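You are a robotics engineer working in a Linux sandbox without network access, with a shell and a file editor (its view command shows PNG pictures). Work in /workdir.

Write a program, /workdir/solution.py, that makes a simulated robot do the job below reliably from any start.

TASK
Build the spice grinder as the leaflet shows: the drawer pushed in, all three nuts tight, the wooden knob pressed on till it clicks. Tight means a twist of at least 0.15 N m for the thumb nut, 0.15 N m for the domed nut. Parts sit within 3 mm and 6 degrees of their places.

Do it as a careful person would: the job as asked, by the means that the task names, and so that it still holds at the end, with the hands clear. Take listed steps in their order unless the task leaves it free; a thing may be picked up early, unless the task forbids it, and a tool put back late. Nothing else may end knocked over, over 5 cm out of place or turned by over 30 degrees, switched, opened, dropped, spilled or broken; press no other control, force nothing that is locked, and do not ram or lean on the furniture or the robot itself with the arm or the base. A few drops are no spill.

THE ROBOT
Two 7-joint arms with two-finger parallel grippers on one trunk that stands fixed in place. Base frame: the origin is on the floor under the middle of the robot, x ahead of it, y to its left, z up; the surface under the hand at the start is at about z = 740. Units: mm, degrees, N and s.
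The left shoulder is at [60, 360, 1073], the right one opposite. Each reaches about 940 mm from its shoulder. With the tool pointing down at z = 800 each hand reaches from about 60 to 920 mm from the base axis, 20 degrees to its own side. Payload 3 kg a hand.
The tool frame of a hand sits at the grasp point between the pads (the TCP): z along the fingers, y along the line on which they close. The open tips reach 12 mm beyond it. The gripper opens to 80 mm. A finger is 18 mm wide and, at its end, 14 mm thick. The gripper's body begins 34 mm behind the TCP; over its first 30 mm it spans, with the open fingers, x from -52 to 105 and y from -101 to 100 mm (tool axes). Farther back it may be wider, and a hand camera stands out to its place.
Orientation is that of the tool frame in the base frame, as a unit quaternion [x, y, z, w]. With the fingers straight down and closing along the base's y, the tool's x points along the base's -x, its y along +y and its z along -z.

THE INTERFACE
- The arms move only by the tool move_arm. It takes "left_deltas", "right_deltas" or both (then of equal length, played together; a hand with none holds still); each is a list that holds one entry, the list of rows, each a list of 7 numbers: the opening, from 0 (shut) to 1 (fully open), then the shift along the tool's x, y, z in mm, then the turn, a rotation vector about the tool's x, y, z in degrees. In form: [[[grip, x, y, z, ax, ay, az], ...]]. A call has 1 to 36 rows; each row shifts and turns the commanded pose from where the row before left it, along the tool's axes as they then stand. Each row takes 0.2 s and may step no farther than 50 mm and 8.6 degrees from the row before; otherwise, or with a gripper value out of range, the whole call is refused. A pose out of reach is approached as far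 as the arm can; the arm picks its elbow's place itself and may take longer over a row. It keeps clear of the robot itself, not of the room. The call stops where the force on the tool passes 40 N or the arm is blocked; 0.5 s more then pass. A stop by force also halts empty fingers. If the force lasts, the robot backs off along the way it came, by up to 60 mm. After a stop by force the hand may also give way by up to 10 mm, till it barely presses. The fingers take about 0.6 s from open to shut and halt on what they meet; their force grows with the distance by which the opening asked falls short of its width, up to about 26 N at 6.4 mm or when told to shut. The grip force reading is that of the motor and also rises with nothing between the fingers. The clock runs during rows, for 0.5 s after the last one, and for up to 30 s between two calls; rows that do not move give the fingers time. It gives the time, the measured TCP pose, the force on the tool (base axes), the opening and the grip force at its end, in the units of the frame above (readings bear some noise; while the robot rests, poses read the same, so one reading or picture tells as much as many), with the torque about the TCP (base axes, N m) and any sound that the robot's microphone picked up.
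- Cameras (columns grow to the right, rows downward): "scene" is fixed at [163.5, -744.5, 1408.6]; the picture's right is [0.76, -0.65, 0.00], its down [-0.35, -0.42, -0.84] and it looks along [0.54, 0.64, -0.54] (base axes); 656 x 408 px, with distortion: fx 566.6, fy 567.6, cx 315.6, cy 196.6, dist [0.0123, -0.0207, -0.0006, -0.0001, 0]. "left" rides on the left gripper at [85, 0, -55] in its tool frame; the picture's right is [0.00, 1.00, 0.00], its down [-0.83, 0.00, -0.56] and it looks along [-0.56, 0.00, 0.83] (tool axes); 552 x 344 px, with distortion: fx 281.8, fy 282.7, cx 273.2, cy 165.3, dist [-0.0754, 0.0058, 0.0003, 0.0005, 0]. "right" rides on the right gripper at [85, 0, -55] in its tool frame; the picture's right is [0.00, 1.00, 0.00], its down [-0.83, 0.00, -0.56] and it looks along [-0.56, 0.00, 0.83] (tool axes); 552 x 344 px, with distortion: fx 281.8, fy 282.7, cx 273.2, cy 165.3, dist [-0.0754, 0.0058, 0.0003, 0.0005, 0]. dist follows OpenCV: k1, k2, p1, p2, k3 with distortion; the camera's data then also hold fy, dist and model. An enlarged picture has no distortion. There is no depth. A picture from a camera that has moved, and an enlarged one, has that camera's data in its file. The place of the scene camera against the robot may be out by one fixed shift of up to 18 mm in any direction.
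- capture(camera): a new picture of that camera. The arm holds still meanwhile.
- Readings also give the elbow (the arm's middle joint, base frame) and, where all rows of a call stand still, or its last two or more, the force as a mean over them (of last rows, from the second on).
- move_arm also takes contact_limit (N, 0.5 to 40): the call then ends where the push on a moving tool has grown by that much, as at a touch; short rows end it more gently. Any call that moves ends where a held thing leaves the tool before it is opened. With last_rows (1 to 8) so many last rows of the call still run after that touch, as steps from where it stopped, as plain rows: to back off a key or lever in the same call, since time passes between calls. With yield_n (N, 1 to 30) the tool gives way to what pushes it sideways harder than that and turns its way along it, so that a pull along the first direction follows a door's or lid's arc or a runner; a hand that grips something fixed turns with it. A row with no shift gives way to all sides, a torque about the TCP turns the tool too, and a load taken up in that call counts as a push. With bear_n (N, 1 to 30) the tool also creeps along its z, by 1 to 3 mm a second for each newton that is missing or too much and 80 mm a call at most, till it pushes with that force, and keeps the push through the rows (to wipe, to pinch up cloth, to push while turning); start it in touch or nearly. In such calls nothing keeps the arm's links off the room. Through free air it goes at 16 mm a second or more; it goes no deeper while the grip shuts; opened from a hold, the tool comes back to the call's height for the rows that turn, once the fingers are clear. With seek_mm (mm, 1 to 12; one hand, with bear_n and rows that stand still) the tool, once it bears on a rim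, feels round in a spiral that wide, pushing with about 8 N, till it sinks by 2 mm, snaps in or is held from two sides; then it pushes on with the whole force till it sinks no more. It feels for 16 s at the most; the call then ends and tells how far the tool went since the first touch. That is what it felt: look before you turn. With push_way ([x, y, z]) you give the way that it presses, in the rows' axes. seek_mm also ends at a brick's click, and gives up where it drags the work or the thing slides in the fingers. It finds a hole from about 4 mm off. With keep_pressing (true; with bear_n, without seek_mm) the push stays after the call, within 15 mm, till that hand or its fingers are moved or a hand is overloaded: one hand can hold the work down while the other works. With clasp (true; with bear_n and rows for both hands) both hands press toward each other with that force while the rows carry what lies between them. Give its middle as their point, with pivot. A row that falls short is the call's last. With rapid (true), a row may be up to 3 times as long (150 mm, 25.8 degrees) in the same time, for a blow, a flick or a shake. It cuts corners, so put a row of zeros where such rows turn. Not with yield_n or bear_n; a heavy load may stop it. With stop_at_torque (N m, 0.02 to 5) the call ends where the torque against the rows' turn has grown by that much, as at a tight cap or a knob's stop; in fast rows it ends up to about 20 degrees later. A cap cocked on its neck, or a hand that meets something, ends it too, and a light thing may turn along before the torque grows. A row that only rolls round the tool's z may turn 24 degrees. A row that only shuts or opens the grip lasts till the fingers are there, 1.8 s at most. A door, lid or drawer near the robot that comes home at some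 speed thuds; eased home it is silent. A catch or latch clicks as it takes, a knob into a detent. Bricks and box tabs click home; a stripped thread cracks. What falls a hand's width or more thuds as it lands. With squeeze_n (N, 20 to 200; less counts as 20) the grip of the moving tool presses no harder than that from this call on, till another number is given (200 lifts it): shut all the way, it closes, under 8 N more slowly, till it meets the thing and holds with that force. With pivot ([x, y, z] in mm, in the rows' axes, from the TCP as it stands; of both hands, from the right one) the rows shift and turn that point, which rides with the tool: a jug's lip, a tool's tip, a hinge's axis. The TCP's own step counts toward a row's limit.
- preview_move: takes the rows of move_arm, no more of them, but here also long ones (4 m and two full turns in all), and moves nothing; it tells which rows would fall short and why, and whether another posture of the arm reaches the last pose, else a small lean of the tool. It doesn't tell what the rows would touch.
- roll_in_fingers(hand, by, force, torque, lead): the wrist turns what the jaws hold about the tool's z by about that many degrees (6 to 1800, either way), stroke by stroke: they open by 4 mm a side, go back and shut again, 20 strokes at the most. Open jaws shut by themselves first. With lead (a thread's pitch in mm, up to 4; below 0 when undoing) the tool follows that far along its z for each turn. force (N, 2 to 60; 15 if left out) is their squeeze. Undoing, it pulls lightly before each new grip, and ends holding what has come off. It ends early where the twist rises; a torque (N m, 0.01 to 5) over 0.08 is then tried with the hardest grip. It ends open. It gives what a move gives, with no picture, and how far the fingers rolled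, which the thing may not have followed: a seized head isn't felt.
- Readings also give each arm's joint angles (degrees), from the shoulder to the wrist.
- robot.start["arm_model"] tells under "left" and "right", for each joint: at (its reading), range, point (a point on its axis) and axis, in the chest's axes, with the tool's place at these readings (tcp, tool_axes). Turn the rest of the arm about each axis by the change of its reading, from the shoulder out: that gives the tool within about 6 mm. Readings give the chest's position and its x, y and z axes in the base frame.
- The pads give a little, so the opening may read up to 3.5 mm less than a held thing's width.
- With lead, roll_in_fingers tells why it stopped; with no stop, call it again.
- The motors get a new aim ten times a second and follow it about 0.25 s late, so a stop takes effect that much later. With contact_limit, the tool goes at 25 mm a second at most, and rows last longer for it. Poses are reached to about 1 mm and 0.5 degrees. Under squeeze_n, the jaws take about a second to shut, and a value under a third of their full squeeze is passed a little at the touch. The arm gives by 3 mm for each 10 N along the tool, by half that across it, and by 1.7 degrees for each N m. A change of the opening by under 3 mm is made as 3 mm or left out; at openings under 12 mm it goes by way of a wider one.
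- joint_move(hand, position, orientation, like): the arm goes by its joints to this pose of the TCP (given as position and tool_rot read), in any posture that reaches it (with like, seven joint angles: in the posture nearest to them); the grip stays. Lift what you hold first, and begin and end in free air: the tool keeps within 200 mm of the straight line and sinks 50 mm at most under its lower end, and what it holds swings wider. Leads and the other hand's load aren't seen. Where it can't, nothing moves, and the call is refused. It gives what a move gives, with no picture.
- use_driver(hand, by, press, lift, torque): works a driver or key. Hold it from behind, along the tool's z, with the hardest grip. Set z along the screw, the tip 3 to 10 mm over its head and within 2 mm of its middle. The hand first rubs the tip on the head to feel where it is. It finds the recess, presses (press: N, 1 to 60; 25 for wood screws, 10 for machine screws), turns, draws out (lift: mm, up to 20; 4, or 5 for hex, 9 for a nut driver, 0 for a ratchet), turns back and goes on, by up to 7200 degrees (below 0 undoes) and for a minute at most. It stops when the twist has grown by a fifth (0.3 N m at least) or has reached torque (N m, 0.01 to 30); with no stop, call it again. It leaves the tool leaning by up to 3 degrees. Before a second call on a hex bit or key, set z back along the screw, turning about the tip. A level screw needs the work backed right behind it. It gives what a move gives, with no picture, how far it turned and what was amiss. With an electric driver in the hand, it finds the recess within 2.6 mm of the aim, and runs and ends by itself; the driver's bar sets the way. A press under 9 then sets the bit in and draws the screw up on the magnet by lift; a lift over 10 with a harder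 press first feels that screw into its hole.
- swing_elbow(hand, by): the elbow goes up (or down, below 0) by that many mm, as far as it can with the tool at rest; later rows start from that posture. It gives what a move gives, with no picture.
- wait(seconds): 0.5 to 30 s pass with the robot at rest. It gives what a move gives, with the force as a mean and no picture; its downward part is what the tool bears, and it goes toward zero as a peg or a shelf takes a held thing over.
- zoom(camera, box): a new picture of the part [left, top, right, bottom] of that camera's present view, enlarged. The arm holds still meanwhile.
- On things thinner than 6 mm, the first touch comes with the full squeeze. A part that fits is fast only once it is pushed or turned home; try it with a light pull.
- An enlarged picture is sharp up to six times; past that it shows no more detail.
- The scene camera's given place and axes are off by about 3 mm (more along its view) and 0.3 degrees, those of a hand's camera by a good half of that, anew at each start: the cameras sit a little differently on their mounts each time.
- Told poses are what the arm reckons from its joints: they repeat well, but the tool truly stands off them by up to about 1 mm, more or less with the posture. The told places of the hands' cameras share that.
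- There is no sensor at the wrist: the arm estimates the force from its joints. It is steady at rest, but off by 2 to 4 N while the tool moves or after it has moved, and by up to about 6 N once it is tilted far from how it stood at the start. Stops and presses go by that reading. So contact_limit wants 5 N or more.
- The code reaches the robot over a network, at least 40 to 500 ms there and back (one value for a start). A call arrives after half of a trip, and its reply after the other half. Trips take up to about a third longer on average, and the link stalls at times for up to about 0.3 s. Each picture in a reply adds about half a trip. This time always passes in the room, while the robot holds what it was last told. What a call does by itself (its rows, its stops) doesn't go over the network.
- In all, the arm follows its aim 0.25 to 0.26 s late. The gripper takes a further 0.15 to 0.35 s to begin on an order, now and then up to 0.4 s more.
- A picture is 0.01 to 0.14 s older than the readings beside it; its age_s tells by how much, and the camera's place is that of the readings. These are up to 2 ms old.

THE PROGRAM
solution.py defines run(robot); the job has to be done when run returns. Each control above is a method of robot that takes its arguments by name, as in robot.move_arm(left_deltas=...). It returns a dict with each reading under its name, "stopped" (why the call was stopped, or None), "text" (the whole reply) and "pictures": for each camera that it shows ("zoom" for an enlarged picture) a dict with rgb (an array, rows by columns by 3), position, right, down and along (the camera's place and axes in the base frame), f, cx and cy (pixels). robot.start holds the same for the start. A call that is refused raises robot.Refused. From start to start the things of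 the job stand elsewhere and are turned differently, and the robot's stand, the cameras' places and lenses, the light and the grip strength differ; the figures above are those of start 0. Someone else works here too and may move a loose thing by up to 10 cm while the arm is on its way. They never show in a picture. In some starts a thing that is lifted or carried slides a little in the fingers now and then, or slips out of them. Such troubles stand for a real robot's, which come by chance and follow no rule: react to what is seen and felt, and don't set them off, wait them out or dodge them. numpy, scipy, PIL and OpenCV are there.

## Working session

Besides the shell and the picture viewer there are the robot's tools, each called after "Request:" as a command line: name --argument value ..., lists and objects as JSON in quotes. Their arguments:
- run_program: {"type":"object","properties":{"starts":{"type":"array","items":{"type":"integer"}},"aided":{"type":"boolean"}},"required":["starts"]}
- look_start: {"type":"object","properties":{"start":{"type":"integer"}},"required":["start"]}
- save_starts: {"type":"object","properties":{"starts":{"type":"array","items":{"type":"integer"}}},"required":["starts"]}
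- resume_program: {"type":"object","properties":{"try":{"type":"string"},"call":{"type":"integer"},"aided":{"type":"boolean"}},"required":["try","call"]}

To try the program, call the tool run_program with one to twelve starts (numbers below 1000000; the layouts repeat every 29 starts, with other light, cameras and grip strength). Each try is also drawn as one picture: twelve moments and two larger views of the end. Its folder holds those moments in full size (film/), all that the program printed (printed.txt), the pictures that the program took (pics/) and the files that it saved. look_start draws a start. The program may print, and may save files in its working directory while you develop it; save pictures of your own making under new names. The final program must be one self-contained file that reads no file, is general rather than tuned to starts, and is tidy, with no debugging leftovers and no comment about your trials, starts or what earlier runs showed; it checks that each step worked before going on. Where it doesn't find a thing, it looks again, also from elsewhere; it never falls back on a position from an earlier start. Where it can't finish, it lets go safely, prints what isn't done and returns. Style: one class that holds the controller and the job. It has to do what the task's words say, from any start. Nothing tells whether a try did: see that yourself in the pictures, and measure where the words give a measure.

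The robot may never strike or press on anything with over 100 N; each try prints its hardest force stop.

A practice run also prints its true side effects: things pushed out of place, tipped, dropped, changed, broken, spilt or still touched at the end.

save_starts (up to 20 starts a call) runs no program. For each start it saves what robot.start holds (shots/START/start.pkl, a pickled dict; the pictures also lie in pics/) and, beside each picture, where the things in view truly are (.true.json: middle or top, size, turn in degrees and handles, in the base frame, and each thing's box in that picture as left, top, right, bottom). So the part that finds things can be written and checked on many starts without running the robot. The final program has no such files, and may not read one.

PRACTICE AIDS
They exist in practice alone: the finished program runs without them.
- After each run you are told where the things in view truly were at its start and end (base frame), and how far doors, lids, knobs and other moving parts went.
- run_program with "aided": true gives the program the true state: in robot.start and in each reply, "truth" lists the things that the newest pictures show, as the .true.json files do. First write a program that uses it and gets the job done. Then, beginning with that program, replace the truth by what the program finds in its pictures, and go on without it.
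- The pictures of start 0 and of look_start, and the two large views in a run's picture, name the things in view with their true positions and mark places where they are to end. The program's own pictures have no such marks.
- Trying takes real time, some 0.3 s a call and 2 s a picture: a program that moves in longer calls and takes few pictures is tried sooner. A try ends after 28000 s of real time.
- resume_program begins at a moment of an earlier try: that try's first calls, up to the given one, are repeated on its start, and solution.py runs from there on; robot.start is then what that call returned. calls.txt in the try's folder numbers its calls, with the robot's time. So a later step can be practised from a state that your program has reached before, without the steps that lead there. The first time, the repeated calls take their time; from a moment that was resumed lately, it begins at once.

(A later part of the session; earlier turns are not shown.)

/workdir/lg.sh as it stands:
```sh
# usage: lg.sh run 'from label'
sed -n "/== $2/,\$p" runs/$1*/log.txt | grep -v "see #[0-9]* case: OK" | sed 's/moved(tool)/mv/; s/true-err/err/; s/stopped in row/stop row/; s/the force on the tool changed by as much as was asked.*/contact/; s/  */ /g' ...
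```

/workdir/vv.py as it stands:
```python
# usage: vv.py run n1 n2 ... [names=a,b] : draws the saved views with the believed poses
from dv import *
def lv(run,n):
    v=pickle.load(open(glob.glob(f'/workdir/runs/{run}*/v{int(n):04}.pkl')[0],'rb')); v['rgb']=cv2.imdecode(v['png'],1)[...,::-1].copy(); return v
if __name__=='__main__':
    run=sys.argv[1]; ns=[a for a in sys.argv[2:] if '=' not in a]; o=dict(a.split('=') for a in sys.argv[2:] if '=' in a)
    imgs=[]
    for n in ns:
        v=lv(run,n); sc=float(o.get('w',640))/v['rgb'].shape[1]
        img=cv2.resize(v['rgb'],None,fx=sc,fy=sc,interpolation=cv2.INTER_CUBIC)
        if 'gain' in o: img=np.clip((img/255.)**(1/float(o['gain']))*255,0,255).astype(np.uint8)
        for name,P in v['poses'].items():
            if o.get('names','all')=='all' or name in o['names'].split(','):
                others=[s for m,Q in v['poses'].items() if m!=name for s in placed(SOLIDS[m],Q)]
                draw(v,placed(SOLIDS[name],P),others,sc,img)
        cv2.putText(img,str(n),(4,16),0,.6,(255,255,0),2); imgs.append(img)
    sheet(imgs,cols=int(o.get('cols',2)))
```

```bash
cd /workdir; sh lg.sh 039_start4 "push" 200 | head -40; echo ......; sh lg.sh 039_start4 "swing back" 200 | grep -v "survey\|RECOVER" | head -70
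```

```text
== push (call 82, 147 s, real 182)
 see #85 drawer: FAIL q0.27 c0.61 [603.41 53.73 750.49] y-86.15 t0.08 mv [0.55 0.55 5.24] [-0.04 -0.11 -0.78] err [ 4.38 1.72 -1.15] yaw -88.0 tilt 9
 sighted drawer False [ -0.29 -81.15 16.54] y0.15 t0.17
 #87 153s l {'contact_limit': 10} p[513.7, 47.8, 785.0] F[-1.0, -1.4, -1.2] gap 0.0 
 #91 158s l {'contact_limit': 8} p[534.6, 49.8, 786.3] F[-1.6, -0.2, 0.4] gap 0.0 stop row 9 (left hand): contact
 see #95 drawer: OK q0.39 c0.64 [607.41 53.24 755.06] y-87.45 t1.74 mv [-1.12 0.39 -1.08] [-0.46 -1.52 0.08] err [6.76 0.04 3.41] yaw -88.0 tilt 9
 sighted drawer True [ -0.39 -77.39 15.57] y-0.09 t1.59
!! push: the drawer is not home
== RECOVER (call 95, 161 s, real 190)
 survey {'leafle': (919.0, -374.0, -94), 'case': (685.0, 56.0, -87), 'hopper': (660.0, 251.0, 0), 'bridge': (733.0, -284.0, 70), 'rest': (707.0, -274.0, 70), 'crank': (647.0, -495.0, 130), 'ring': (76
== RECOVERED (call 110, 180 s, real 208)
 see #114 drawer: FAIL q0.23 c0.58 [607.72 54.56 753.86] y-86.86 t2.08 mv [-0.13 0.19 0.35] [-0.26 -0.32 -0.46] err [6.97 1.24 2.21] yaw -88.0 tilt 9
 sighted drawer False [ -0.39 -77.39 15.57] y-0.09 t1.59
 #117 194s l {'contact_limit': 10} p[517.0, 50.4, 784.7] F[-1.1, 0.1, -1.0] gap 0.0 
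 #119 197s l {'contact_limit': 8} p[529.9, 50.2, 784.8] F[-0.8, -0.5, 0.0] gap 0.0 stop row 7 (left hand): contact
 see #123 drawer: OK q0.41 c0.68 [600.5 53.46 753.06] y-86.18 t0.42 mv [1.4 1.07 0.53] [-0.47 0.29 -1.15] err [0.56 0.31 1.42] yaw -88.0 tilt 9
 sighted drawer True [ -1.07 -84.54 13.97] y1.15 t0.55
!! push: the drawer is not home
== RECOVER (call 123, 200 s, real 217)
 survey {'leafle': (916.0, -377.0, -95), 'case': (685.0, 57.0, -87), 'hopper': (660.0, 251.0, 0), 'bridge': (733.0, -285.0, 70), 'rest': (707.0, -274.0, 70), 'crank': (647.0, -497.0, 130), 'ring': (76
== RECOVERED (call 138, 220 s, real 231)
 see #142 drawer: FAIL q0.33 c0.58 [600.35 53.89 752.97] y-86.80 t0.94 mv [-0.08 -0.16 0.03] [-0.52 -0.19 0.72] err [0.36 0.52 1.32] yaw -88.0 tilt 9
 sighted drawer False [ -1.07 -84.54 13.97] y1.15 t0.55
 #146 234s l {'contact_limit': 10} p[510.8, 47.4, 783.9] F[-0.8, -0.2, -0.1] gap 0.0 
 #148 237s l {'contact_limit': 8} p[529.2, 48.9, 783.7] F[-1.6, -0.7, -0.6] gap 0.0 stop row 9 (left hand): contact
 see #152 drawer: OK q0.50 c0.67 [601.26 52.58 753.8 ] y-87.66 t1.77 mv [ 0.53 0.31 -0.27] [-0.28 -1.62 0.41] err [ 0.58 -0.55 2.15] yaw -88.0 tilt 9
 sighted drawer True [ -0.31 -84.23 14.77] y-0.40 t1.64
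!! push: the drawer is not home
== RECOVER (call 152, 240 s, real 240)
 survey {'leafle': (917.0, -378.0, -95), 'case': (685.0, 56.0, -87), 'hopper': (660.0, 251.0, 0), 'bridge': (733.0, -284.0, 70), 'rest': (707.0, -274.0, 70), 'crank': (649.0, -497.0, 130), 'ring': (76
== RECOVERED (call 167, 259 s, real 256)
 see #171 drawer: OK q0.35 c0.58 [600.62 53.78 753.67] y-87.16 t1.14 mv [0.22 0.4 0.01] [-0.51 0.85 -0.48] err [0.3 0.46 2.03] yaw -88.0 tilt 9
 sighted drawer True [ -0.72 -84.44 14.76] y0.07 t1.12
 #174 272s l {'contact_limit': 10} p[510.4, 49.3, 783.7] F[-1.1, -1.0, -0.1] gap 0.0 
 #175 275s l {'contact_limit': 8} p[531.8, 49.5, 785.6] F[0.1, -0.7, 1.7] gap 0.0 stop row 9 (left hand): contact
 see #179 drawer: OK q0.34 c0.69 [602.26 52.96 752.2 ] y-86.21 t0.29 mv [1.7 0.8 1.44] [-0.3 -0.02 -0.96] err [ 1.21 -0.14 0.56] yaw -88.0 tilt 9
 sighted drawer True [ -0.8 -83.06 13.08] y0.96 t0.31
!! push: the drawer is not home
== RECOVER (call 179, 278 s, real 265)
 survey {'leafle': (918.0, -380.0, -96), 'case': (685.0, 57.0, -87), 'hopper': (660.0, 251.0, 0), 'bridge': (734.0, -284.0, 70), 'rest': (707.0, -274.0, 71), 'crank': (648.0, -496.0, 130), 'ring': (76
......
== swing back (call 653, 1422 s, real 1053)
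 see #656 domed nut: OK q0.73 c0.58 [684.36 55.06 900.52] y77.58 t1.57 mv [-0.66 -1.58 -0.13] [-0.63 -0.35 -0.04] err [0.15 0.92 0.91] yaw -42.0 tilt 2
 sighted domed nut True [ 2.01 0.62 160.86] y165.04 t1.48
 #658 1429s r {'contact_limit': 10} p[684.2, 55.3, 917.9] F[-2.7, -1.5, 0.4] gap 36.4 
 see #662 crank: OK q0.64 c0.73 [683.7 58.93 891.43] y-84.84 t1.89 mv [ 0.29 2.36 -1.04] [ 0.04 -0.25 -2.71] err [ 0.59 -0.28 -0.48] yaw -86.0 tilt 0
 sighted crank True [ -2.02 0.18 151.57] y2.72 t1.83
 see #665 crank: OK q0.57 c0.73 [683.19 59.35 891.13] y-87.58 t2.04 mv [0.58 0.34 0.12] [-0.16 0.02 0.03] err [ 0.96 -0.02 -0.89] yaw -90.0 tilt 0
 sighted crank True [ -2.39 -0.28 151.46] y-0.03 t1.99
 see #669 crank: OK q0.66 c0.73 [684.54 55.85 890.49] y-89.49 t2.23 mv [-1.1 -3.62 0.62] [-0.25 0.27 2.07] err [-0.12 0.4 -0.72] yaw -90.0 tilt 2
 sighted crank True [ 1.3 0.58 150.83] y-2.11 t2.21
 see #672 domed nut: OK q0.75 c0.59 [685.13 55.26 901.04] y77.82 t2.22 mv [ 0.4 -0.18 -0.54] [-0.43 -0.58 -0.01] err [-0.16 1.06 1.43] yaw -45.0 tilt 2
 sighted domed nut True [ 2.2 0.23 161.41] y165.05 t2.20
 #674 1441s r {'contact_limit': 10} p[685.2, 55.5, 917.4] F[-1.0, -1.2, -0.6] gap 36.4 
 see #678 crank: OK q0.67 c0.73 [683.99 59.1 891.43] y-85.93 t1.92 mv [ 0.16 3.44 -0.7 ] [ 0.4 -0.4 -1.53] err [ 1. -0.17 -0.46] yaw -88.0 tilt 0
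 sighted crank True [ -2.16 0.32 151.51] y1.54 t1.90
 see #681 crank: OK q0.65 c0.75 [683.77 59.29 891.39] y-87.47 t1.97 mv [ 0.16 -0.02 0.09] [-0.04 0.05 -0.08] err [ 0.61 -0.06 -0.57] yaw -89.0 tilt 0
 sighted crank True [ -2.12 0.22 151.43] y0.07 t1.92
 see #685 crank: OK q0.65 c0.75 [684.25 55.82 890.44] y-89.22 t2.24 mv [ 0.1 -3.57 0.6 ] [-0.41 0.24 2.02] err [-0.18 0.37 -0.78] yaw -89.0 tilt 2
 sighted crank True [ 1.44 0.18 150.79] y-1.95 t2.29
 see #688 domed nut: OK q0.77 c0.59 [684.92 54.89 900.24] y77.86 t2.62 mv [-0.19 -0.02 0.63] [-0.25 -0.31 -0.01] err [0.57 0.64 0.63] yaw -45.0 tilt 2
 sighted domed nut True [ 2.21 0.42 160.78] y165.05 t2.60
 #692 1456s r {'contact_limit': 10} p[685.0, 54.7, 916.9] F[-1.8, -0.7, 0.1] gap 36.4 
 see #696 crank: OK q0.65 c0.75 [683.4 59.15 891.25] y-85.27 t1.90 mv [ 0.17 3.66 -0.79] [ 0.5 -0.27 -2.22] err [ 0.93 -0.08 -0.64] yaw -87.0 tilt 0
 sighted crank True [ -2.22 -0.12 151.54] y2.23 t1.86
 see #699 crank: OK q0.65 c0.74 [683.36 59.28 891.16] y-87.74 t1.93 mv [0.05 0.16 0.1 ] [-0.03 0. 0.32] err [ 0.99 -0.07 -0.76] yaw -90.0 tilt 0
 sighted crank True [ -2.39 -0.09 151.44] y-0.32 t1.89
 see #703 crank: OK q0.65 c0.75 [684.46 55.66 890.49] y-89.71 t2.36 mv [-0.62 -3.66 0.53] [-0.53 0.29 1.9 ] err [ 0.63 0.19 -0.81] yaw -90.0 tilt 2
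 sighted crank True [ 1.26 0.54 150.88] y-2.23 t2.34
 see #706 domed nut: OK q0.76 c0.61 [684.91 55.2 899.76] y77.55 t3.03 mv [0.48 0.12 0.32] [-0.05 -0.5 0.04] err [0.48 0.94 0.15] yaw -45.0 tilt 2
 sighted domed nut True [ 2.1 -0.06 160.46] y165.02 t3.05
 #708 1468s r {'contact_limit': 10} p[685.0, 55.5, 915.5] F[0.0, -2.0, 0.5] gap 36.4 
 see #716 crank: OK q0.67 c0.78 [683.74 59.21 891.54] y-86.06 t2.00 mv [ 0.17 3.53 -0.82] [ 0.46 -0.35 -1.51] err [ 0.66 -0.08 -0.43] yaw -88.0 tilt 0
 sighted crank True [ -2.28 0.28 151.7 ] y1.52 t1.95
 see #719 crank: OK q0.68 c0.77 [683.95 59.62 891.46] y-87.59 t2.01 mv [-0.17 0.36 0.08] [-0.01 -0.02 0.01] err [ 0.69 0.26 -0.51] yaw -90.0 tilt 0
 sighted crank True [ -2.63 0.51 151.61] y-0.01 t1.96
 see #723 crank: OK q0.68 c0.74 [684.53 55.69 890. ] y-89.70 t2.40 mv [-0.15 -3.92 0.78] [-0.49 0.32 1.96] err [ 0.72 0.21 -1.35] yaw -90.0 tilt 2
 sighted crank True [ 1.28 0.71 150.81] y-1.97 t2.41
 see #726 domed nut: OK q0.78 c0.56 [684.73 54.92 900.31] y77.64 t3.46 mv [-0.54 -0.05 -0.42] [-0.15 -0.31 0. ] err [0.24 0.63 0.69] yaw -45.0 tilt 2
 sighted domed nut True [ 2.14 0.49 160.87] y165.01 t3.39
 #728 1484s r {'contact_limit': 10} p[684.6, 55.4, 917.5] F[-2.0, -0.3, 0.0] gap 36.4 
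 see #732 crank: OK q0.67 c0.75 [683.61 58.96 891.33] y-86.55 t2.00 mv [ 0.69 3.41 -0.7 ] [ 0.52 -0.27 -0.99] err [ 1.15 -0.36 -0.64] yaw -88.0 tilt 0
 sighted crank True [ -2.13 -0.06 151.5 ] y1.00 t1.95
 see #735 crank: OK q0.67 c0.75 [683.9 59.19 891.24] y-87.54 t1.97 mv [-0.24 0.11 -0.04] [-0.01 0.03 -0.07] err [ 0.68 -0.16 -0.71] yaw -89.0 tilt 0
 sighted crank True [ -2.24 0.21 151.54] y0.07 t1.94
 see #739 crank: OK q0.69 c0.74 [684.2 55.69 890.25] y-89.35 t2.52 mv [-0.49 -3.55 0.72] [-0.58 0.2 1.88] err [-0.35 0.19 -1.19] yaw -90.0 tilt 2
 sighted crank True [ 1.28 0.78 150.77] y-1.81 t2.48
 see #742 domed nut: OK q0.78 c0.61 [684.84 54.84 900.37] y77.33 t3.65 mv [-0.6 0.21 0.18] [-0.04 -0.16 0.01] err [0.32 0.54 0.76] yaw -45.0 tilt 2
 sighted domed nut True [ 1.93 1.08 160.7 ] y165.01 t3.55
 #747 1500s r {'contact_limit': 10} p[685.1, 54.7, 917.1] F[-1.8, 0.0, -0.2] gap 36.4 
 see #751 crank: OK q0.64 c0.76 [683.05 58.83 891.52] y-87.13 t2.08 mv [ 1.38 3.25 -0.85] [ 0.48 -0.06 -0.49] err [ 1.19 -0.53 -0.56] yaw -89.0 tilt 1
 sighted crank True [ -1.98 -0.63 151.59] y0.49 t2.01
 see #754 crank: OK q0.63 c0.76 [683.11 58.87 891.42] y-87.23 t1.92 mv [-0.04 -0.01 -0.02] [ 0.13 -0.01 -0.34] err [ 1.17 -0.47 -0.53] yaw -89.0 tilt 1
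 sighted crank True [ -1.97 -0.56 151.62] y0.34 t1.88
 see #758 crank: OK q0.62 c0.73 [684.94 55.86 890.23] y-88.98 t2.31 mv [-0.36 -3.27 0.87] [-0.46 0.13 1.9 ] err [ 0.71 0.4 -1.05] yaw -89.0 tilt 2
 sighted crank True [ 1.3 -0.14 150.76] y-1.57 t2.33
!! swing back: the crank does not point the right way
 see #775 domed nut: OK q0.77 c0.63 [685.75 54.63 900.63] y77.82 t3.67 mv [-0.66 -0.07 0.28] [-0.02 -0.03 -0. ] err [0.23 0.33 1.01] yaw -44.0 tilt 2
 sighted domed nut True [ 2. 1.74 160.41] y165.01 t3.58
 #777 1532s l {'contact_limit': 10} p[685.7, 54.8, 917.0] F[-1.3, -1.1, 0.0] gap 36.4 
 see #781 crank: OK q0.61 c0.75 [683.25 58.14 890.92] y-85.69 t1.85 mv [ 0.48 3.19 -0.63] [ 0.56 -0.38 -1.41] err [ 1.44 -1.1 -0.92] yaw -88.0 tilt 1
 sighted crank True [ -1.87 -0.66 151.38] y1.42 t1.84
 see #784 crank: OK q0.55 c0.77 [683.05 58.43 891.18] y-86.65 t1.83 mv [ 0.2 0.24 -0.16] [-0.03 0.21 -0.46] err [ 1.55 -0.87 -0.69] yaw -89.0 tilt 1
 sighted crank True [ -2.12 -0.81 151.54] y0.45 t1.82
 see #787 crank: OK q0.54 c0.75 [683.09 57.77 891.15] y-87.88 t1.67 mv [ 0.04 -0.52 -0.04] [ 0.15 -0.1 0.62] err [ 1.63 -1.54 -0.58] yaw -90.0 tilt 1
 sighted crank True [ -1.61 -0.84 151.58] y-0.61 t1.69
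 see #791 crank: OK q0.61 c0.76 [684.83 55.19 890.23] y-89.41 t2.21 mv [-1.73 -2.48 0.68] [-0.57 0.27 1.51] err [ 0.24 -0.25 -0.97] yaw -90.0 tilt 2
 sighted crank True [ 0.88 0.86 150.85] y-2.13 t2.20
 see #794 domed nut: OK q0.75 c0.64 [685.93 54.64 899.52] y77.74 t3.87 mv [0.65 0.21 0.3 ] [ 0.02 -0.3 0.04] err [ 0.37 0.35 -0.1 ] yaw -45.0 tilt 2
 sighted domed nut True [ 1.79 1.09 160.12] y164.97 t3.84
 #799 1553s l {'contact_limit': 10} p[686.0, 54.6, 916.5] F[-1.2, -0.7, -1.1] gap 36.4 
```

```bash
cd /workdir; cat src/10_geometry.py src/50_arm.py; cat t20.py
```

```text
"""Build the spice grinder of the leaflet with two arms and their hand cameras.

Every part is a few blocks and turned shapes. The same models serve to find a
part by its colours, to measure its pose by its edges, and to keep the hands
clear of it. Poses are 4 x 4 matrices; lengths are in mm, angles in degrees.
"""

import contextlib
import functools
import itertools
import re

import cv2
import numpy as np
from numpy.linalg import inv, norm
from scipy import ndimage
from scipy.spatial import cKDTree
from scipy.spatial.transform import Rotation

TABLE_Z = 740.0
UP = np.array([0.0, 0.0, 1.0])
HANDS = ("left", "right")
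ROUNDING = 0.28  # how far inside its corner a box's rounded edge shows


# ---------------------------------------------------------------- poses

def shift(x=0.0, y=0.0, z=0.0):
    pose = np.eye(4)
    pose[:3, 3] = x, y, z
    return pose


def turn(x=0.0, y=0.0, z=0.0):
    """The pose turned by a rotation vector."""
    pose = np.eye(4)
    pose[:3, :3] = Rotation.from_rotvec([x, y, z], degrees=True).as_matrix()
    return pose


def carry(pose, points):
    return np.asarray(points, float) @ pose[:3, :3].T + pose[:3, 3]


def rotation_of(pose):
    return Rotation.from_matrix(pose[:3, :3]).as_rotvec(degrees=True)


def yaw_of(pose):
    return np.degrees(np.arctan2(pose[1, 0] - pose[0, 1], pose[0, 0] + pose[1, 1]))


def tilt_of(pose):
    return np.degrees(np.arccos(np.clip(pose[2, 2], -1, 1)))


def wrap(angle):
    return (angle + 180.0) % 360.0 - 180.0


def on_table(x, y, yaw=0.0):
    return shift(x, y, TABLE_Z) @ turn(z=yaw)


def levelled(pose):
    return shift(*pose[:3, 3]) @ turn(z=yaw_of(pose))


def raised(pose, height):
    return shift(z=height) @ pose


DOWN = turn(y=180)


# ---------------------------------------------------------------- solids

def block(colour, x, y, z, holes=(), frame=np.eye(4)):
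    """A box; each extent is a (low, high) pair or a half width."""
    low, high = np.array([(-e, e) if np.isscalar(e) else e for e in (x, y, z)], float).T
    if colour:
        low, high = low + (ROUNDING, ROUNDING, 0), high - ROUNDING
    return dict(colour=colour, frame=frame, low=low, high=high, profile=None, holes=holes)


def turned(colour, profile, holes=(), frame=np.eye(4)):
    """A body of revolution about z, from (radius, height) pairs."""
    profile = np.array(profile, float)
    radius = profile[:, 0].max()
    solid = block(None, radius, radius, (profile[0, 1], profile[-1, 1]), holes, frame)
    return dict(solid, colour=colour, profile=profile)


def wire(lines):
    """Straight edges with no body between them."""
    lines = np.array(lines, float)
    return dict(block(None, 0, 0, 0), lines=lines)


def bore(radius, low, high, x=0.0):
    return turned(None, [(radius, low), (radius, high)], frame=shift(x))


def inside(solid, points, depth):
    """Which points, given in the solid's own frame, lie deeper than depth in it."""
    within = np.all((points > solid["low"] + depth) & (points < solid["high"] - depth), axis=-1)
    if solid["profile"] is not None:
        radius, height = solid["profile"].T
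        limit = np.interp(points[..., 2], height, radius) - depth
        within &= np.hypot(points[..., 0], points[..., 1]) < limit
    for hole in solid["holes"]:
        within &= ~inside(hole, carry(inv(hole["frame"]), points), -depth)
    return within


def placed(solids, pose):
    return [dict(solid, frame=pose @ solid["frame"]) for solid in solids]


def hidden(points, eye, solids):
    """Which points cannot be seen from the eye."""
    blocked = np.zeros(len(points), bool)
    for solid in solids:
        back = inv(solid["frame"])
        start = carry(back, points)
        ray = carry(back, eye) - start + 1e-9
        first, second = (solid["low"] - start) / ray, (solid["high"] - start) / ray
        enter = np.maximum(np.minimum(first, second).max(axis=1), 0)
        leave = np.minimum(np.maximum(first, second).min(axis=1), 1)
        hit = np.flatnonzero((leave > enter) & ~blocked)
        along = enter[hit, None] + (leave - enter)[hit, None] * np.linspace(0.01, 0.99, 36)
        samples = start[hit, None] + along[..., None] * ray[hit, None]
        blocked[hit] = inside(solid, samples, 0.15).any(axis=1)
    return blocked


def line_points(start, end, spacing):
    count = max(1, round(norm(end - start) / spacing))
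    points = start + np.outer((np.arange(count) + 0.5) / count, end - start)
    return points, np.tile((end - start) / norm(end - start), (count, 1))


def circle_points(radius, height, spacing):
    angle = np.linspace(0, 2 * np.pi, max(8, round(2 * np.pi * radius / spacing)), endpoint=False)
    cos, sin = np.cos(angle), np.sin(angle)
    return np.c_[radius * cos, radius * sin, height + 0 * cos], np.c_[-sin, cos, 0 * cos]


def solid_edges(solid, eye, spacing):
    """Lines that may show from the eye, as (points, tangents, is a sharp corner)."""
    lines = []
    if "lines" in solid:
        lines = [(*line_points(a, b, spacing), True) for a, b in solid["lines"]]
    elif solid["profile"] is None:
        corners = np.array(list(itertools.product(*zip(solid["low"], solid["high"]))))
        for a, b in itertools.combinations(corners, 2):
            if np.count_nonzero(a != b) == 1:
                lines.append((*line_points(a, b, spacing), True))
    else:
        profile = solid["profile"]
        steps = np.diff(profile, axis=0)
        slopes = np.degrees(np.r_[0, np.arctan2(steps[:, 1], steps[:, 0]), np.pi])
        for (radius, height), bend in zip(profile, np.abs(np.diff(slopes))):
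            lines.append((*circle_points(radius, height, spacing), bend > 40))
        ex, ey, ez = carry(inv(solid["frame"]), eye)
        for (r, z), (dr, dz) in zip(profile, steps):
            cosine = (r + dr / dz * (ez - z)) / np.hypot(ex, ey) if dz else 2.0
            for side in (-1, 1) if abs(cosine) < 1 else ():
                angle = np.arctan2(ey, ex) + side * np.arccos(cosine)
                out = np.array([np.cos(angle), np.sin(angle), 0.0])
                ends = r * out + z * UP, (r + dr) * out + (z + dz) * UP
                lines.append((*line_points(*ends, spacing), True))
    frame = solid["frame"]
    lines = [(carry(frame, p), t @ frame[:3, :3].T, sharp) for p, t, sharp in lines]
    for hole in placed(solid["holes"], frame):
        lines += solid_edges(hole, eye, spacing)
    return lines


def surface_points(solid, spacing):
    """Points all over a solid, in the frame that it is placed in."""
    if solid["profile"] is None:
        axes = [np.linspace(a, b, int((b - a) / spacing) + 2)
                for a, b in zip(solid["low"], solid["high"])]
        points = np.stack(np.meshgrid(*axes), axis=-1).reshape(-1, 3)
        points = points[np.any((points == solid["low"]) | (points == solid["high"]), axis=1)]
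    else:
        outline = np.vstack([[0, solid["low"][2]], solid["profile"], [0, solid["high"][2]]])
        rings = [np.linspace(a, b, int(norm(b - a) / spacing) + 1, endpoint=False)
                 for a, b in zip(outline, outline[1:])]
        points = np.vstack([circle_points(r, z, spacing)[0] for r, z in np.vstack(rings)])
    points = np.vstack([points] + [surface_points(hole, spacing) for hole in solid["holes"]])
    nudges = np.array(list(itertools.product((-0.4, 0.4), repeat=3)))
    return carry(solid["frame"], points[inside(solid, points + nudges[:, None], 0.0).any(axis=0)])


def distance_to(solid, points):
    """Distance of points, in the solid's own frame, to the box or cylinder round it."""
    x, y, z = np.maximum(solid["low"] - points, points - solid["high"]).T
    if solid["profile"] is not None:
        x, y = np.hypot(*points.T[:2]) - solid["high"][0], z
        z = np.full_like(y, -np.inf)
    outside = np.sqrt(sum(np.maximum(gap, 0) ** 2 for gap in (x, y, z)))
    return outside + np.minimum(np.maximum(x, np.maximum(y, z)), 0)


def corners_of(solids):
    return np.vstack([carry(s["frame"], list(itertools.product(*zip(s["low"], s["high"]))))
                      for s in solids])

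# ---------------------------------------------------------------- reach and paths

# The arm avoids swinging its elbow, which is the third joint's work.
EASE = np.array([1, 1, 0.25, 1, 1, 1, 1])


def arm_model(start, hand):
    """The joints of an arm, in the base frame."""
    told, chest = start["arm_model"][hand], shift(*start["chest position"])
    chest[:3, :3] = np.transpose(start["chest axes"])
    tool = shift(*told["tcp"])
    tool[:3, :3] = np.transpose(told["tool_axes"])
    return dict(at=np.array(told["at"], float), range=np.array(told["range"], float),
                point=carry(chest, told["point"]), axis=np.array(told["axis"]) @ chest[:3, :3].T,
                tool=chest @ tool)


def arm_posture(arm, joints):
    """Tool rotations and positions, and the joints' points and axes, for rows of angles."""
    rotation, offset = np.tile(np.eye(3), (len(joints), 1, 1)), np.zeros((len(joints), 3))
    points, axes = [], []
    for point, axis, change in zip(arm["point"], arm["axis"], (joints - arm["at"]).T):
        points.append(rotation @ point + offset)
        axes.append(rotation @ axis)
        rotation = rotation @ Rotation.from_rotvec(np.outer(change, axis), degrees=True).as_matrix()
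        offset = points[-1] - rotation @ point
    position = rotation @ arm["tool"][:3, 3] + offset
    return rotation @ arm["tool"][:3, :3], position, np.array(points), np.array(axes)


def forearm_clearance(arm, joints, points):
    """For rows of joint angles, how far the forearm keeps from the points and the table."""
    _, _, places, axes = arm_posture(arm, joints)
    elbow, wrist = places[3], places[4]
    balls = np.array([wrist + share * (elbow - wrist) + side * 65 * axes[5]
                      for share in (0, 0.15, 0.3, 0.5, 0.7) for side in (-1, 0, 1)])
    gaps = cKDTree(points[points[:, 2] > TABLE_Z + 30]).query(balls, distance_upper_bound=100)[0]
    return np.minimum(gaps, balls[..., 2] - TABLE_Z).min(axis=0) - 62


def solve_arm(arm, poses):
    """Joint angles for tool poses with the elbow up, and the room left to the joints' ends."""
    poses = np.array(poses)
    joints, busy = np.tile(arm["at"], (len(poses), 1)), np.arange(len(poses))
    low, high = arm["range"].T.copy()
    low[3], low[4], high[4] = 36.0, -135.0, 135.0
    for count in range(30):
        rotation, position, points, axes = arm_posture(arm, joints[busy])
        jacobian = np.dstack([np.cross(axes, position - points) / 300, axes]).transpose(1, 2, 0)
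        twist = Rotation.from_matrix(poses[busy, :3, :3] @ rotation.transpose(0, 2, 1)).as_rotvec()
        if count < 2:
            joints[:, 6] += np.degrees(np.sum(twist * jacobian[:, 3:, 6], axis=1))
            continue
        error = np.hstack([(poses[busy, :3, 3] - position) / 300, twist])
        off = norm(error, axis=1) > 0.004
        busy, error, jacobian = busy[off], error[off], jacobian[off] * EASE
        if not len(busy):
            break
        normal = jacobian.transpose(0, 2, 1) @ jacobian + 0.003 * np.eye(7)
        step = np.degrees(np.linalg.solve(normal, jacobian.transpose(0, 2, 1) @ error[..., None]))
        joints[busy] += EASE * step[..., 0] / np.maximum(1, np.abs(step).max(axis=1) / 20)
        joints[:, :6] = np.clip(joints[:, :6], low[:6], high[:6])
    middle = (low[6] + high[6]) / 2
    joints[:, 6] = middle + wrap(joints[:, 6] - middle)
    room = np.minimum(joints - low, high - joints).min(axis=1)
    room[busy] = -1.0
    return joints, room


def wrist_sense(arm):
    """Whether the last joint's reading rises (1) or falls (-1) as the tool turns about its z."""
    return np.sign(arm["axis"][6] @ arm["tool"][:3, 2])


def heading_of(pose):
    return yaw_of(pose @ DOWN)


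def heading_and_lean(pose):
    heading = heading_of(pose)
    return heading, rotation_of(inv(turn(z=heading) @ DOWN) @ pose)


def between(start, end, step=45.0, long_way=False, via=()):
    """Poses from after start to end: straight on, turning about the vertical and leaning."""
    (heading, lean), (last_heading, last_lean) = heading_and_lean(start), heading_and_lean(end)
    swing = wrap(last_heading - heading)
    swing -= 360 * np.sign(swing) * long_way
    corners = np.array([start[:3, 3], *via, end[:3, 3]])
    gone = np.r_[0, np.cumsum(norm(np.diff(corners, axis=0), axis=1) + 1e-6)]
    count = int(max(gone[-1] / step, (abs(swing) + norm(last_lean - lean)) / 8)) + 1
    shares = np.arange(1, count + 1) / count
    poses = np.tile(np.eye(4), (count, 1, 1))
    poses[:, :3, 3] = np.transpose([np.interp(shares * gone[-1], gone, axis) for axis in corners.T])
    poses[:, :3, :3] = (Rotation.from_rotvec(np.outer(heading + shares * swing, UP), degrees=True)
                        * Rotation.from_matrix(DOWN[:3, :3])
                        * Rotation.from_rotvec(lean + np.outer(shares, last_lean - lean), degrees=True)
                        ).as_matrix()
    return list(poses)


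def at_height(pose, height):
    return raised(pose, height - pose[2, 3])


def map_cells(points):
    cells = np.rint((points[..., :2] - GRID[0, 0]) / CELL).astype(int)
    return tuple(np.moveaxis(np.clip(cells, 0, np.array(GRID.shape[:2]) - 1), -1, 0))


def height_map(points, margin):
    """For each grid cell, the height that clears the table and all points by a margin."""
    heights = np.full(GRID.shape[:2], TABLE_Z + 5, np.float32)
    np.maximum.at(heights, map_cells(points), points[:, 2])
    size = 2 * round((margin + 5) / CELL) + 1
    return cv2.dilate(heights, cv2.getStructuringElement(cv2.MORPH_ELLIPSE, (size, size))) + margin


def clear_heights(heights, shape, poses):
    """For each tool pose, the height at which the points of a shape pass over a map."""
    poses = np.array(poses)
    points = shape @ poses[:, :3, :3].transpose(0, 2, 1) + poses[:, None, :3, 3] * (1, 1, 0)
    return (heights[map_cells(points)] - points[..., 2]).max(axis=1)


def table_path(start, end, step, angle):
    """Poses on the table from after start to end."""
    way, swing = end[:2, 3] - start[:2, 3], wrap(yaw_of(end) - yaw_of(start))
    count = int(max(norm(way) / step, abs(swing) / angle)) + 1
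    return [shift(*f * way) @ levelled(start) @ turn(z=f * swing) for f in np.arange(1, count + 1) / count]


def swept(solids, distance):
    """The room that a hand's solids take up as it comes in along the tool."""
    return [dict(solid, low=solid["low"] - distance * UP) for solid in solids]


def within(points, corners, margin):
    """The points that lie in the box round some corners."""
    for axis, low, high in zip((2, 1, 0), corners.min(axis=0)[::-1], corners.max(axis=0)[::-1]):
        points = points[(points[:, axis] > low - margin) & (points[:, axis] < high + margin)]
    return points


def clearances(solids, poses, points, enough=16.0):
    """For each tool pose, the least distance between points and solids that ride with it."""
    corners, frames = corners_of(solids), [inv(solid["frame"]) for solid in solids]
    boxes = [carry(pose, corners) for pose in poses]
    points, least = within(points, np.vstack(boxes), enough), np.full(len(poses), enough)
    for k, (pose, box) in enumerate(zip(poses, boxes)):
        near = within(carry(inv(pose), within(points, box, enough)), corners, enough)
        for solid, frame in zip(solids, frames) if len(near) else ():
            least[k] = min(least[k], distance_to(solid, carry(frame, near)).min())
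    return least


def lowest(solids, poses):
    """For each pose, the height over the table of the lowest corner of solids."""
    rows = np.array(poses)[:, 2]
    return (rows[:, :3] @ corners_of(solids).T).min(axis=1) + rows[:, 3] - TABLE_Z
from dv import *
r,n=sys.argv[1],int(sys.argv[2]); b=offline(r,n,int(r.split('start')[1]))
b.loose={k:grounded(k,P) for k,P in b.loose.items()}
T=truth(int(r.split('start')[1]))
print({k:(*(P[:3,3]-T[k][:3,3]).round().astype(int).tolist(),round(wrap(yaw_of(P)-yaw_of(T[k])))) for k,P in b.loose.items() if k in T})
print({k:(*P[:2,3].round().astype(int).tolist(),round(yaw_of(P))) for k,P in b.loose.items()})
t=time.time()
for station,first in itertools.islice(b.stations(),int(sys.argv[3])):
    msg=''
    while len(set(first))==len(first):
        with b.imagined():
            try:
                moves=[m for name in first for m in b.think_move(name,b.places_aside,station)]
                if station is not b.loose['case']: moves+=b.think_slide(station)
            except RuntimeError as e: msg=e; break
            first.append(b.rehearse())
        if first[-1] is None: break
    print(show(station)[:32],first,msg,round(time.time()-t))
    if first and first[-1] is None: break
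```

```bash
cd /workdir; grep -h AUDIT runs/03[89]*/log.txt | sed 's/.*\(red c\|crank\)/crank/' | cut -c1-200; sh lg.sh 039_start4 "drawer" 200 | head -14; echo; sh lg.sh 039_start16 "drawer" 200 | head -50
```

```text
crank [63.6, 113.5, -144.5] t10 y176; thumb [120.1, 234.9, -132.0] t0; thumb [-24.7, 365.0, -132.0] t0; domed [245.5, 115.3, -160.5] t0; knob [158.4, 14.9, -162.5] t80
crank [1.0, 0.4, -0.5] t2 y0; thumb [-0.1, 0.9, 0.0] t0; thumb [0.1, 0.1, 0.0] t0; domed [2.0, 0.1, -0.5] t2; knob [1.1, -0.2, -1.5] t2
crank [74.2, 145.6, -150.5] t0 y-128; thumb [215.5, 193.9, -132.0] t0; thumb [-43.4, -221.9, -132.0] t0; domed [128.8, -7.5, -160.5] t0; knob [220.8, -78.1, -162.5] t80
crank [0.7, 1.1, -0.5] t2 y2; thumb [-0.4, 0.0, 0.0] t0; thumb [-1.0, -0.2, 0.0] t0; domed [1.4, 0.1, -0.5] t2; knob [-0.0, 3.1, -0.5] t2
crank [1.5, -0.6, -0.5] t2 y0; thumb [0.5, 0.4, 0.0] t0; thumb [0.4, -0.7, 0.0] t0; domed [2.8, -1.0, -0.5] t2; knob [1.1, -1.2, -1.5] t2
crank [470.0, -90.0, -150.5] t0 y-144; thumb [126.8, -180.0, -132.0] t0; thumb [172.2, 35.9, -132.0] t0; domed [97.5, -126.3, -160.5] t0; knob [144.3, -249.6, -162.5] t80
crank [-4.1, -21.2, -0.5] t2 y-27; thumb [0.6, 0.4, 0.0] t0; thumb [0.2, -0.9, 0.0] t0; domed [2.5, -1.6, -0.5] t2; knob [-1.2, -2.8, -158.5] t0
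crank [1.0, 1.7, -0.5] t2 y2; thumb [-0.4, -0.0, 0.0] t0; thumb [-0.3, -0.6, 0.0] t0; domed [2.2, 0.5, -0.5] t2; knob [0.6, 2.6, -1.5] t2
crank [0.4, 1.7, -0.5] t2 y1; thumb [-0.2, 0.4, 0.0] t0; thumb [-0.0, 0.6, 0.0] t0; domed [2.0, 0.3, -0.5] t2; knob [-0.1, 2.7, -1.5] t2
crank [1.3, -0.8, -1.5] t3 y0; thumb [0.2, 0.4, 0.0] t0; thumb [-0.2, -0.4, 0.0] t0; domed [2.9, -0.8, -0.5] t3; knob [1.0, -0.6, -2.5] t3
crank [-267.2, 70.4, -144.5] t10 y-60; thumb [-304.4, 62.6, -132.0] t0; thumb [-331.2, -130.2, -132.0] t0; domed [-69.5, 115.0, -160.5] t0; knob [-309.2, 242.2, -162.5] t80
crank [-1.6, 1.1, 0.5] t0 y1; thumb [-0.2, 0.9, 0.0] t0; thumb [-0.1, 0.4, 0.0] t0; knob [0.8, 2.5, 23.5] t1
crank [0.9, -0.3, -0.5] t2 y0; thumb [-0.2, 0.5, -0.0] t0; thumb [0.2, -0.5, -0.0] t0; domed [2.0, -0.4, -0.5] t2; knob [1.8, -0.9, -1.5] t2
crank [-0.1, -0.1, -0.5] t2 y0; thumb [-0.5, 0.8, 0.0] t0; thumb [-0.1, -0.0, 0.0] t0; domed [1.4, -0.0, -0.5] t2; knob [0.1, -0.3, -0.5] t2
crank [0.9, -0.6, -0.5] t2 y-1; thumb [0.6, 0.4, 0.0] t0; thumb [-0.1, 0.4, 0.0] t0; domed [2.2, -0.3, -0.5] t2; knob [1.4, -0.3, -0.5] t2
crank [-72.5, 34.5, 0.5] t0 y128; thumb [0.2, 0.5, 0.0] t0; thumb [0.2, 0.5, 0.0] t0; domed [-1.9, 0.7, -0.5] t0; knob [-14.1, 158.7, -162.5] t80
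crank [0.7, 1.1, -0.5] t2 y2; thumb [-0.3, 0.6, 0.0] t0; domed [1.4, 0.1, -0.5] t2; knob [121.6, -62.5, -162.5] t80
crank [-74.0, -35.3, -6.5] t14 y-131; thumb [-0.2, -0.5, 0.0] t0; thumb [0.2, 0.5, 0.0] t0; domed [-1.3, -2.5, 5.5] t2; knob [165.3, -24.7, -162.5] t80
crank [0.9, -2.4, -0.5] t2 y-4; thumb [0.1, -0.1, 0.0] t0; thumb [-0.1, 0.1, 0.0] t0; domed [3.0, -0.2, -0.5] t2; knob [1.9, -4.8, -1.5] t2
crank [-0.2, -1.4, -0.5] t2 y-1; thumb [-0.1, -0.7, 0.0] t0; thumb [0.1, -0.7, 0.0] t0; domed [2.1, -0.7, -0.5] t2; knob [0.8, -2.1, -0.5] t2
== drawer (call 45, 88 s, real 154)
 #47 100s l {'position': [450.0, 520.0, 1160.0], 'orientation': [0.0, 1.0, 0.0, 6.123233995736766e-17], 'like': [-24.59250600902601, -24.956526056176127, 1.939532368620818, 131.0454662081047, 0.860493
 pick drawer left at [493. 402. 776.] heading -45 lean [0. 0. 0.]
 see #53 drawer: OK q0.68 c0.64 [480.44 358.76 740.83] y-135.23 t0.14 mv [ 0.13 -0.51 -0.83] [-0.01 0.14 0.53] err [ 0.48 -0.28 1.19] yaw -135.0 tilt 0
 #55 114s l {'contact_limit': 10} p[492.8, 402.1, 775.9] F[-0.9, 0.3, -0.4] gap 21.6 
 gap 4.8
 see #59 drawer: OK q0.71 c0.52 [539.66 48.95 765.66] y-87.38 t0.72 mv [ 0.06 0.46 -1.07] [-0.37 -0.27 -0.44] err [ 1.38 -0.02 1.02] yaw -88.0 tilt 1
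 #62 125s l {'contact_limit': 6} p[533.5, 87.2, 789.2] F[-1.4, -0.2, -1.6] gap 4.8 stop row 4 (left hand): contact
 see #64 drawer: OK q0.71 c0.54 [547.36 50.03 755.22] y-87.42 t0.14 mv [0.17 0.18 0.16] [-0.21 0.23 -0.09] err [0.4 0.07 0.58] yaw -88.0 tilt 1
 #67 130s l {'contact_limit': 6} p[533.6, 87.7, 789.3] F[-2.8, -0.4, -1.3] gap 4.8 stop row 4 (left hand): contact
 see #69 drawer: OK q0.71 c0.54 [548.31 49.7 755.15] y-86.93 t0.32 mv [ 0.07 0.05 -0.03] [-0.09 0.03 -0.03] err [0.41 0.62 0.51] yaw -87.0 tilt 1
 #71 133s l {'contact_limit': 6} p[533.8, 86.8, 789.0] F[-2.5, -0.4, -2.1] gap 4.8 stop row 4 (left hand): contact
 see #73 drawer: OK q0.71 c0.53 [548.57 48.92 755.55] y-86.81 t0.05 mv [0.03 0.01 0.09] [0.01 0.13 0. ] err [0.59 0.94 0.91] yaw -87.0 tilt 0
 #76 138s l {'contact_limit': 6} p[533.5, 89.1, 789.2] F[-1.0, 0.2, -2.1] gap 4.8 stop row 4 (left hand): contact

== drawer (call 29, 85 s, real 240)
 pick drawer left at [638. 319. 776.] heading 156 lean [-0. -0. -0.]
 see #35 drawer: OK q0.65 c0.53 [603.02 292.68 741.18] y66.11 t0.07 mv [ 0.54 -0.07 -1.18] [-0.02 0.07 0.06] err [-1. 0.7 1.54] yaw 66.0 tilt 0
 #37 108s l {'contact_limit': 10} p[639.4, 319.4, 775.6] F[-1.3, 1.3, -1.6] gap 22.5 
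 gap 4.5
 see #44 drawer: OK q0.74 c0.59 [595.09 214.88 764.68] y-163.24 t0.54 mv [ 0.69 -0.29 -0.39] [ 0.35 -0.05 0.23] err [ 0.19 -0.94 1.03] yaw -163.0 tilt 0
 #47 127s l {'contact_limit': 6} p[571.1, 168.2, 791.1] F[-0.3, -1.0, -3.1] gap 4.5 stop row 15 (left hand): contact
 see #49 drawer: FAIL q0.32 c0.54 [597.48 212.21 741.06] y-161.75 t2.17 mv [ 5.03 0.07 14.53] [ 0.12 2.36 -0.49] err [ 2.78 -5.58 -7.6 ] yaw -162.0 tilt 9
!! drawer: the drawer has shifted in the fingers
== RECOVER (call 49, 130 s, real 262)
 put down [ 440.86 -240.23 740. ] y-105.00 t0.00
 see #53 drawer: OK q0.45 c0.63 [ 439.47 -239.17 755.99] y-104.64 t5.90 mv [1.44 0.02 2.31] [ 0.06 -6.04 -0.34] err [ 7.23 -1.64 -4.77] yaw -105.0 tilt 6
 #56 147s l {'contact_limit': 6} p[416.8, -273.8, 789.6] F[-0.8, 1.3, -3.0] gap 4.2 
 survey {'leafle': (1027.0, -298.0, -95), 'case': (640.0, 77.0, -162), 'drawer': (436.0, -240.0, -106), 'hopper': (615.0, 429.0, 0), 'bridge': (808.0, -180.0, 90), 'rest': (780.0, -180.0, 90), 'crank'
== RECOVERED (call 71, 172 s, real 286)
 pick drawer right at [ 426. -197. 777.] heading -16 lean [-0. 10. 0.]
 #73 184s l {'position': [450.0, 520.0, 1160.0], 'orientation': [0.0, 1.0, 0.0, 6.123233995736766e-17], 'like': [-24.373215474792495, -24.890685328742784, 1.7840706578215562, 131.04464073013514, 0.785
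 see #77 drawer: OK q0.63 c0.62 [ 435.73 -238.75 740.81] y-105.28 t0.14 mv [ 1.04 0.98 -0.63] [ 0.19 0.01 -0.25] err [0.75 0.31 1.17] yaw -106.0 tilt 0
 #81 195s r {'contact_limit': 10} p[424.1, -195.1, 777.1] F[0.0, 0.0, 0.9] gap 22.5 
 gap 4.5
 put down [ 440.86 -180.23 740. ] y-105.00 t0.00
 see #88 drawer: OK q0.65 c0.55 [ 441.53 -179.82 758.03] y-104.72 t0.43 mv [-0.27 0.17 -0.17] [-0.22 0.38 -0.21] err [0.58 0.02 0.39] yaw -105.0 tilt 0
 #90 208s r {'contact_limit': 6} p[429.3, -136.5, 777.5] F[0.9, -0.1, 1.5] gap 4.5 stop row 5 (right hand): contact
 pick drawer left at [ 409. -212. 776.] heading -15 lean [-0. -0. 0.]
 see #99 drawer: OK q0.71 c0.63 [ 441.62 -180.11 741.01] y-105.30 t0.14 mv [-0.89 0.18 -1.01] [-0.06 0.13 0.04] err [ 1.66 -0.15 1.37] yaw -105.0 tilt 0
 #102 234s l {'contact_limit': 10} p[410.4, -211.2, 775.0] F[0.5, 1.0, -1.5] gap 22.2 
 gap 4.5
 see #108 drawer: OK q0.73 c0.59 [596.18 215.83 763.8 ] y-162.69 t0.27 mv [ 0.33 -0.33 -0.3 ] [ 0.43 -0.06 0.26] err [ 0.23 -0.08 0.16] yaw -162.0 tilt 0
 #112 253s l {'contact_limit': 6} p[557.4, 208.2, 789.9] F[-1.1, 2.9, -1.8] gap 4.5 stop row 4 (left hand): contact
 see #114 drawer: OK q0.74 c0.59 [599.25 207.32 754.94] y-162.11 t0.49 mv [-0.02 -0.1 0.02] [ 0.13 -0. 0.08] err [ 0.38 -0.53 1.3 ] yaw -162.0 tilt 0
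 #118 260s l {'contact_limit': 6} p[556.8, 208.1, 789.7] F[0.0, 2.6, -3.0] gap 4.5 stop row 4 (left hand): contact
 see #120 drawer: OK q0.74 c0.60 [599.91 206.73 754.77] y-162.16 t0.65 mv [ 0.02 -0.05 0.01] [0.07 0.02 0.05] err [ 1.06 -1.07 1.13] yaw -162.0 tilt 0
 #123 266s l {'contact_limit': 6} p[555.9, 207.8, 789.6] F[-0.2, 0.7, -3.6] gap 4.5 stop row 4 (left hand): contact
 see #125 drawer: OK q0.75 c0.60 [598.88 206.73 755.08] y-162.14 t0.26 mv [0.19 0.01 0.16] [-0.01 0.31 -0.01] err [ 0.8 -1.32 0.44] yaw -162.0 tilt 1
 #129 273s l {'contact_limit': 6} p[559.2, 207.4, 789.0] F[-0.3, 1.5, -2.7] gap 4.5 stop row 4 (left hand): contact
 see #131 drawer: OK q0.74 c0.60 [599.87 208.34 754.76] y-162.42 t0.38 mv [ 0.17 -0.06 0.15] [0.08 0.29 0.03] err [ 0.02 -0.65 1.12] yaw -162.0 tilt 0
 #134 279s l {'contact_limit': 6} p[562.5, 191.9, 791.3] F[-1.5, 1.7, -3.0] gap 4.5 stop row 8 (left hand): contact
 see #136 drawer: OK q0.74 c0.58 [599.96 207.13 755.85] y-162.33 t0.85 mv [ 0.03 0.03 -0.03] [ 0.04 -0.07 -0.1 ] err [ 0.88 -0.55 1.21] yaw -162.0 tilt 1
 #139 286s l {'contact_limit': 6} p[558.6, 206.9, 788.3] F[-1.5, 1.9, -2.5] gap 4.5 stop row 4 (left hand): contact
!! drawer: the drawer does not go in
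== RECOVER (call 140, 287 s, real 335)
 put down [ 440.86 -240.23 740. ] y-105.00 t0.00
 see #144 drawer: OK q0.74 c0.57 [ 437.83 -240.44 755.15] y-104.67 t4.79 mv [2.45 0.15 2.91] [-0.18 4.55 -0.05] err [1.63 0.03 0.43] yaw -105.0 tilt 5
 #147 303s l {'contact_limit': 6} p[409.9, -273.6, 778.4] F[-0.3, 1.3, -0.5] gap 4.5 stop row 5 (left hand): contact
 survey {'leafle': (1028.0, -298.0, -95), 'case': (641.0, 76.0, -162), 'drawer': (440.0, -241.0, -105), 'hopper': (615.0, 429.0, 0), 'bridge': (808.0, -180.0, 90), 'rest': (781.0, -181.0, 90), 'crank'
== RECOVERED (call 162, 327 s, real 357)
 pick drawer right at [ 429. -198. 777.] heading -15 lean [ 0. 10. 0.]
 see #167 drawer: OK q0.64 c0.62 [ 440.18 -240.24 740.41] y-104.21 t0.14 mv [ 0.31 0.41 -0.36] [ 0.21 0.01 -0.4 ] err [ 1.19 -0.18 0.77] yaw -105.0 tilt 0
 #169 346s r {'contact_limit': 10} p[428.1, -198.1, 777.6] F[-0.3, 0.5, 0.9] gap 21.9 
 gap 4.5
```

```bash
cd /workdir; grep -n "case:" runs/039_start16/log.txt | head -20 | cut -c1-200; ls runs/039_start16/v01[01]*; python vv.py 039_start16 114 125 gain=1.6 names=case,drawer w=700
```

```text
5:  see #18 case: OK q0.83 c0.46 [694.38  52.63 739.84] y55.74 t0.04 moved(tool) [-0.11 -0.59  0.16] [-0.   -0.04  0.04] true-err [0.4  0.67 0.34] yaw 56.0 tilt 0
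9:  see #29 case: OK q0.79 c0.66 [640.7   77.17 740.25] y-162.20 t0.17 moved(tool) [ 1.12 -1.82  3.1 ] [ 0.05 -0.07 12.09] true-err [0.5  0.26 0.75] yaw -162.0 tilt 0
11:  see #31 case: OK q0.65 c0.63 [640.7   77.25 740.38] y-162.31 t0.22 moved(tool) [ 0.07  0.03 -0.13] [ 0.1  -0.1   0.11] true-err [0.58 0.5  0.88] yaw -162.0 tilt 0
34:  see #95 case: OK q0.66 c0.64 [640.39  77.53 739.39] y-162.27 t0.18 moved(tool) [0.65 0.44 0.61] [ 0.02 -0.18  0.22] true-err [ 0.34  0.76 -0.11] yaw -162.0 tilt 0
65:  see #182 case: OK q0.65 c0.63 [641.03  76.02 739.55] y-162.03 t0.17 moved(tool) [-0.22  0.16  0.45] [ 0.04 -0.16  0.09] true-err [0.01 0.23 0.05] yaw -162.0 tilt 0
73:  see #203 case: OK q0.69 c0.66 [640.8   76.05 739.53] y-161.96 t0.12 moved(tool) [ 0.1  -0.22  0.02] [-0.03  0.05 -0.07] true-err [-0.24  0.19  0.03] yaw -162.0 tilt 0
78:  see #214 case: OK q0.71 c0.64 [641.39  75.78 739.82] y-161.87 t0.17 moved(tool) [-0.43  0.49 -0.28] [-0.01 -0.05 -0.09] true-err [ 0.33 -0.01  0.32] yaw -162.0 tilt 0
98:  see #259 case: OK q0.82 c0.64 [640.9   76.12 740.41] y-161.82 t0.08 moved(tool) [ 0.1   0.   -0.41] [ 0.08  0.01 -0.13] true-err [-0.04  0.21  0.91] yaw -162.0 tilt 0
100:  see #263 case: OK q0.81 c0.68 [640.72  76.12 739.96] y-161.83 t0.12 moved(tool) [ 0.15 -0.09  0.45] [0.02 0.05 0.01] true-err [-0.15  0.2   0.46] yaw -162.0 tilt 0
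103:  see #269 case: OK q0.81 c0.63 [640.26  76.99 740.15] y-161.79 t0.19 moved(tool) [ 0.8   0.57 -0.19] [-0.15  0.12 -0.04] true-err [-0.56  0.83  0.65] yaw -162.0 tilt 0
111:  see #281 case: OK q0.82 c0.59 [640.5   75.89 739.56] y-161.93 t0.03 moved(tool) [-0.17 -1.12  0.59] [ 0.12 -0.1   0.15] true-err [-0.46 -0.13  0.06] yaw -162.0 tilt 0
113:  see #285 case: OK q0.82 c0.60 [640.92  75.8  739.66] y-161.84 t0.05 moved(tool) [-0.42 -0.11 -0.1 ] [ 0.04 -0.07 -0.1 ] true-err [-0.13 -0.17  0.16] yaw -162.0 tilt 0
116:  see #294 case: OK q0.82 c0.64 [640.7   76.01 739.89] y-161.81 t0.04 moved(tool) [ 0.21  0.22 -0.23] [ 0.02  0.03 -0.03] true-err [-0.32  0.06  0.39] yaw -162.0 tilt 0
124:  see #306 case: OK q0.78 c0.65 [640.54  75.35 739.63] y-161.89 t0.16 moved(tool) [ 0.2  -0.42  0.56] [0.12 0.06 0.06] true-err [-0.47 -0.45  0.13] yaw -162.0 tilt 0
126:  see #310 case: OK q0.65 c0.61 [640.98  75.87 739.91] y-161.90 t0.25 moved(tool) [-0.47  0.28 -0.49] [0.09 0.01 0.  ] true-err [-0.03  0.18  0.41] yaw -162.0 tilt 0
129:  see #316 case: OK q0.70 c0.65 [640.84  75.92 739.67] y-161.82 t0.22 moved(tool) [0.14 0.18 0.17] [-0.03 -0.02 -0.09] true-err [-0.13  0.2   0.17] yaw -162.0 tilt 0
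148:  see #357 case: OK q0.72 c0.66 [641.49  75.72 739.35] y-161.72 t0.11 moved(tool) [ 0.06 -0.36  0.65] [ 0.01 -0.11 -0.01] true-err [ 0.35 -0.31 -0.15] yaw -162.0 tilt 0
150:  see #361 case: OK q0.71 c0.63 [641.48  75.44 739.32] y-161.96 t0.16 moved(tool) [ 0.1  -0.26  0.03] [-0.08 -0.04  0.24] true-err [ 0.32 -0.7  -0.18] yaw -162.0 tilt 0
153:  see #367 case: OK q0.66 c0.63 [641.35  75.47 739.36] y-161.92 t0.11 moved(tool) [ 0.12  0.06 -0.04] [ 0.07  0.04 -0.04] true-err [ 0.21 -0.57 -0.14] yaw -162.0 tilt 0
162:  see #379 case: OK q0.71 c0.67 [641.67  74.94 739.53] y-161.89 t0.06 moved(tool) [-0.15 -0.6  -0.17] [ 0.02  0.06 -0.03] true-err [ 0.6  -1.05  0.03] yaw -162.0 tilt 0
runs/039_start16/v0108.pkl
runs/039_start16/v0114.pkl
```

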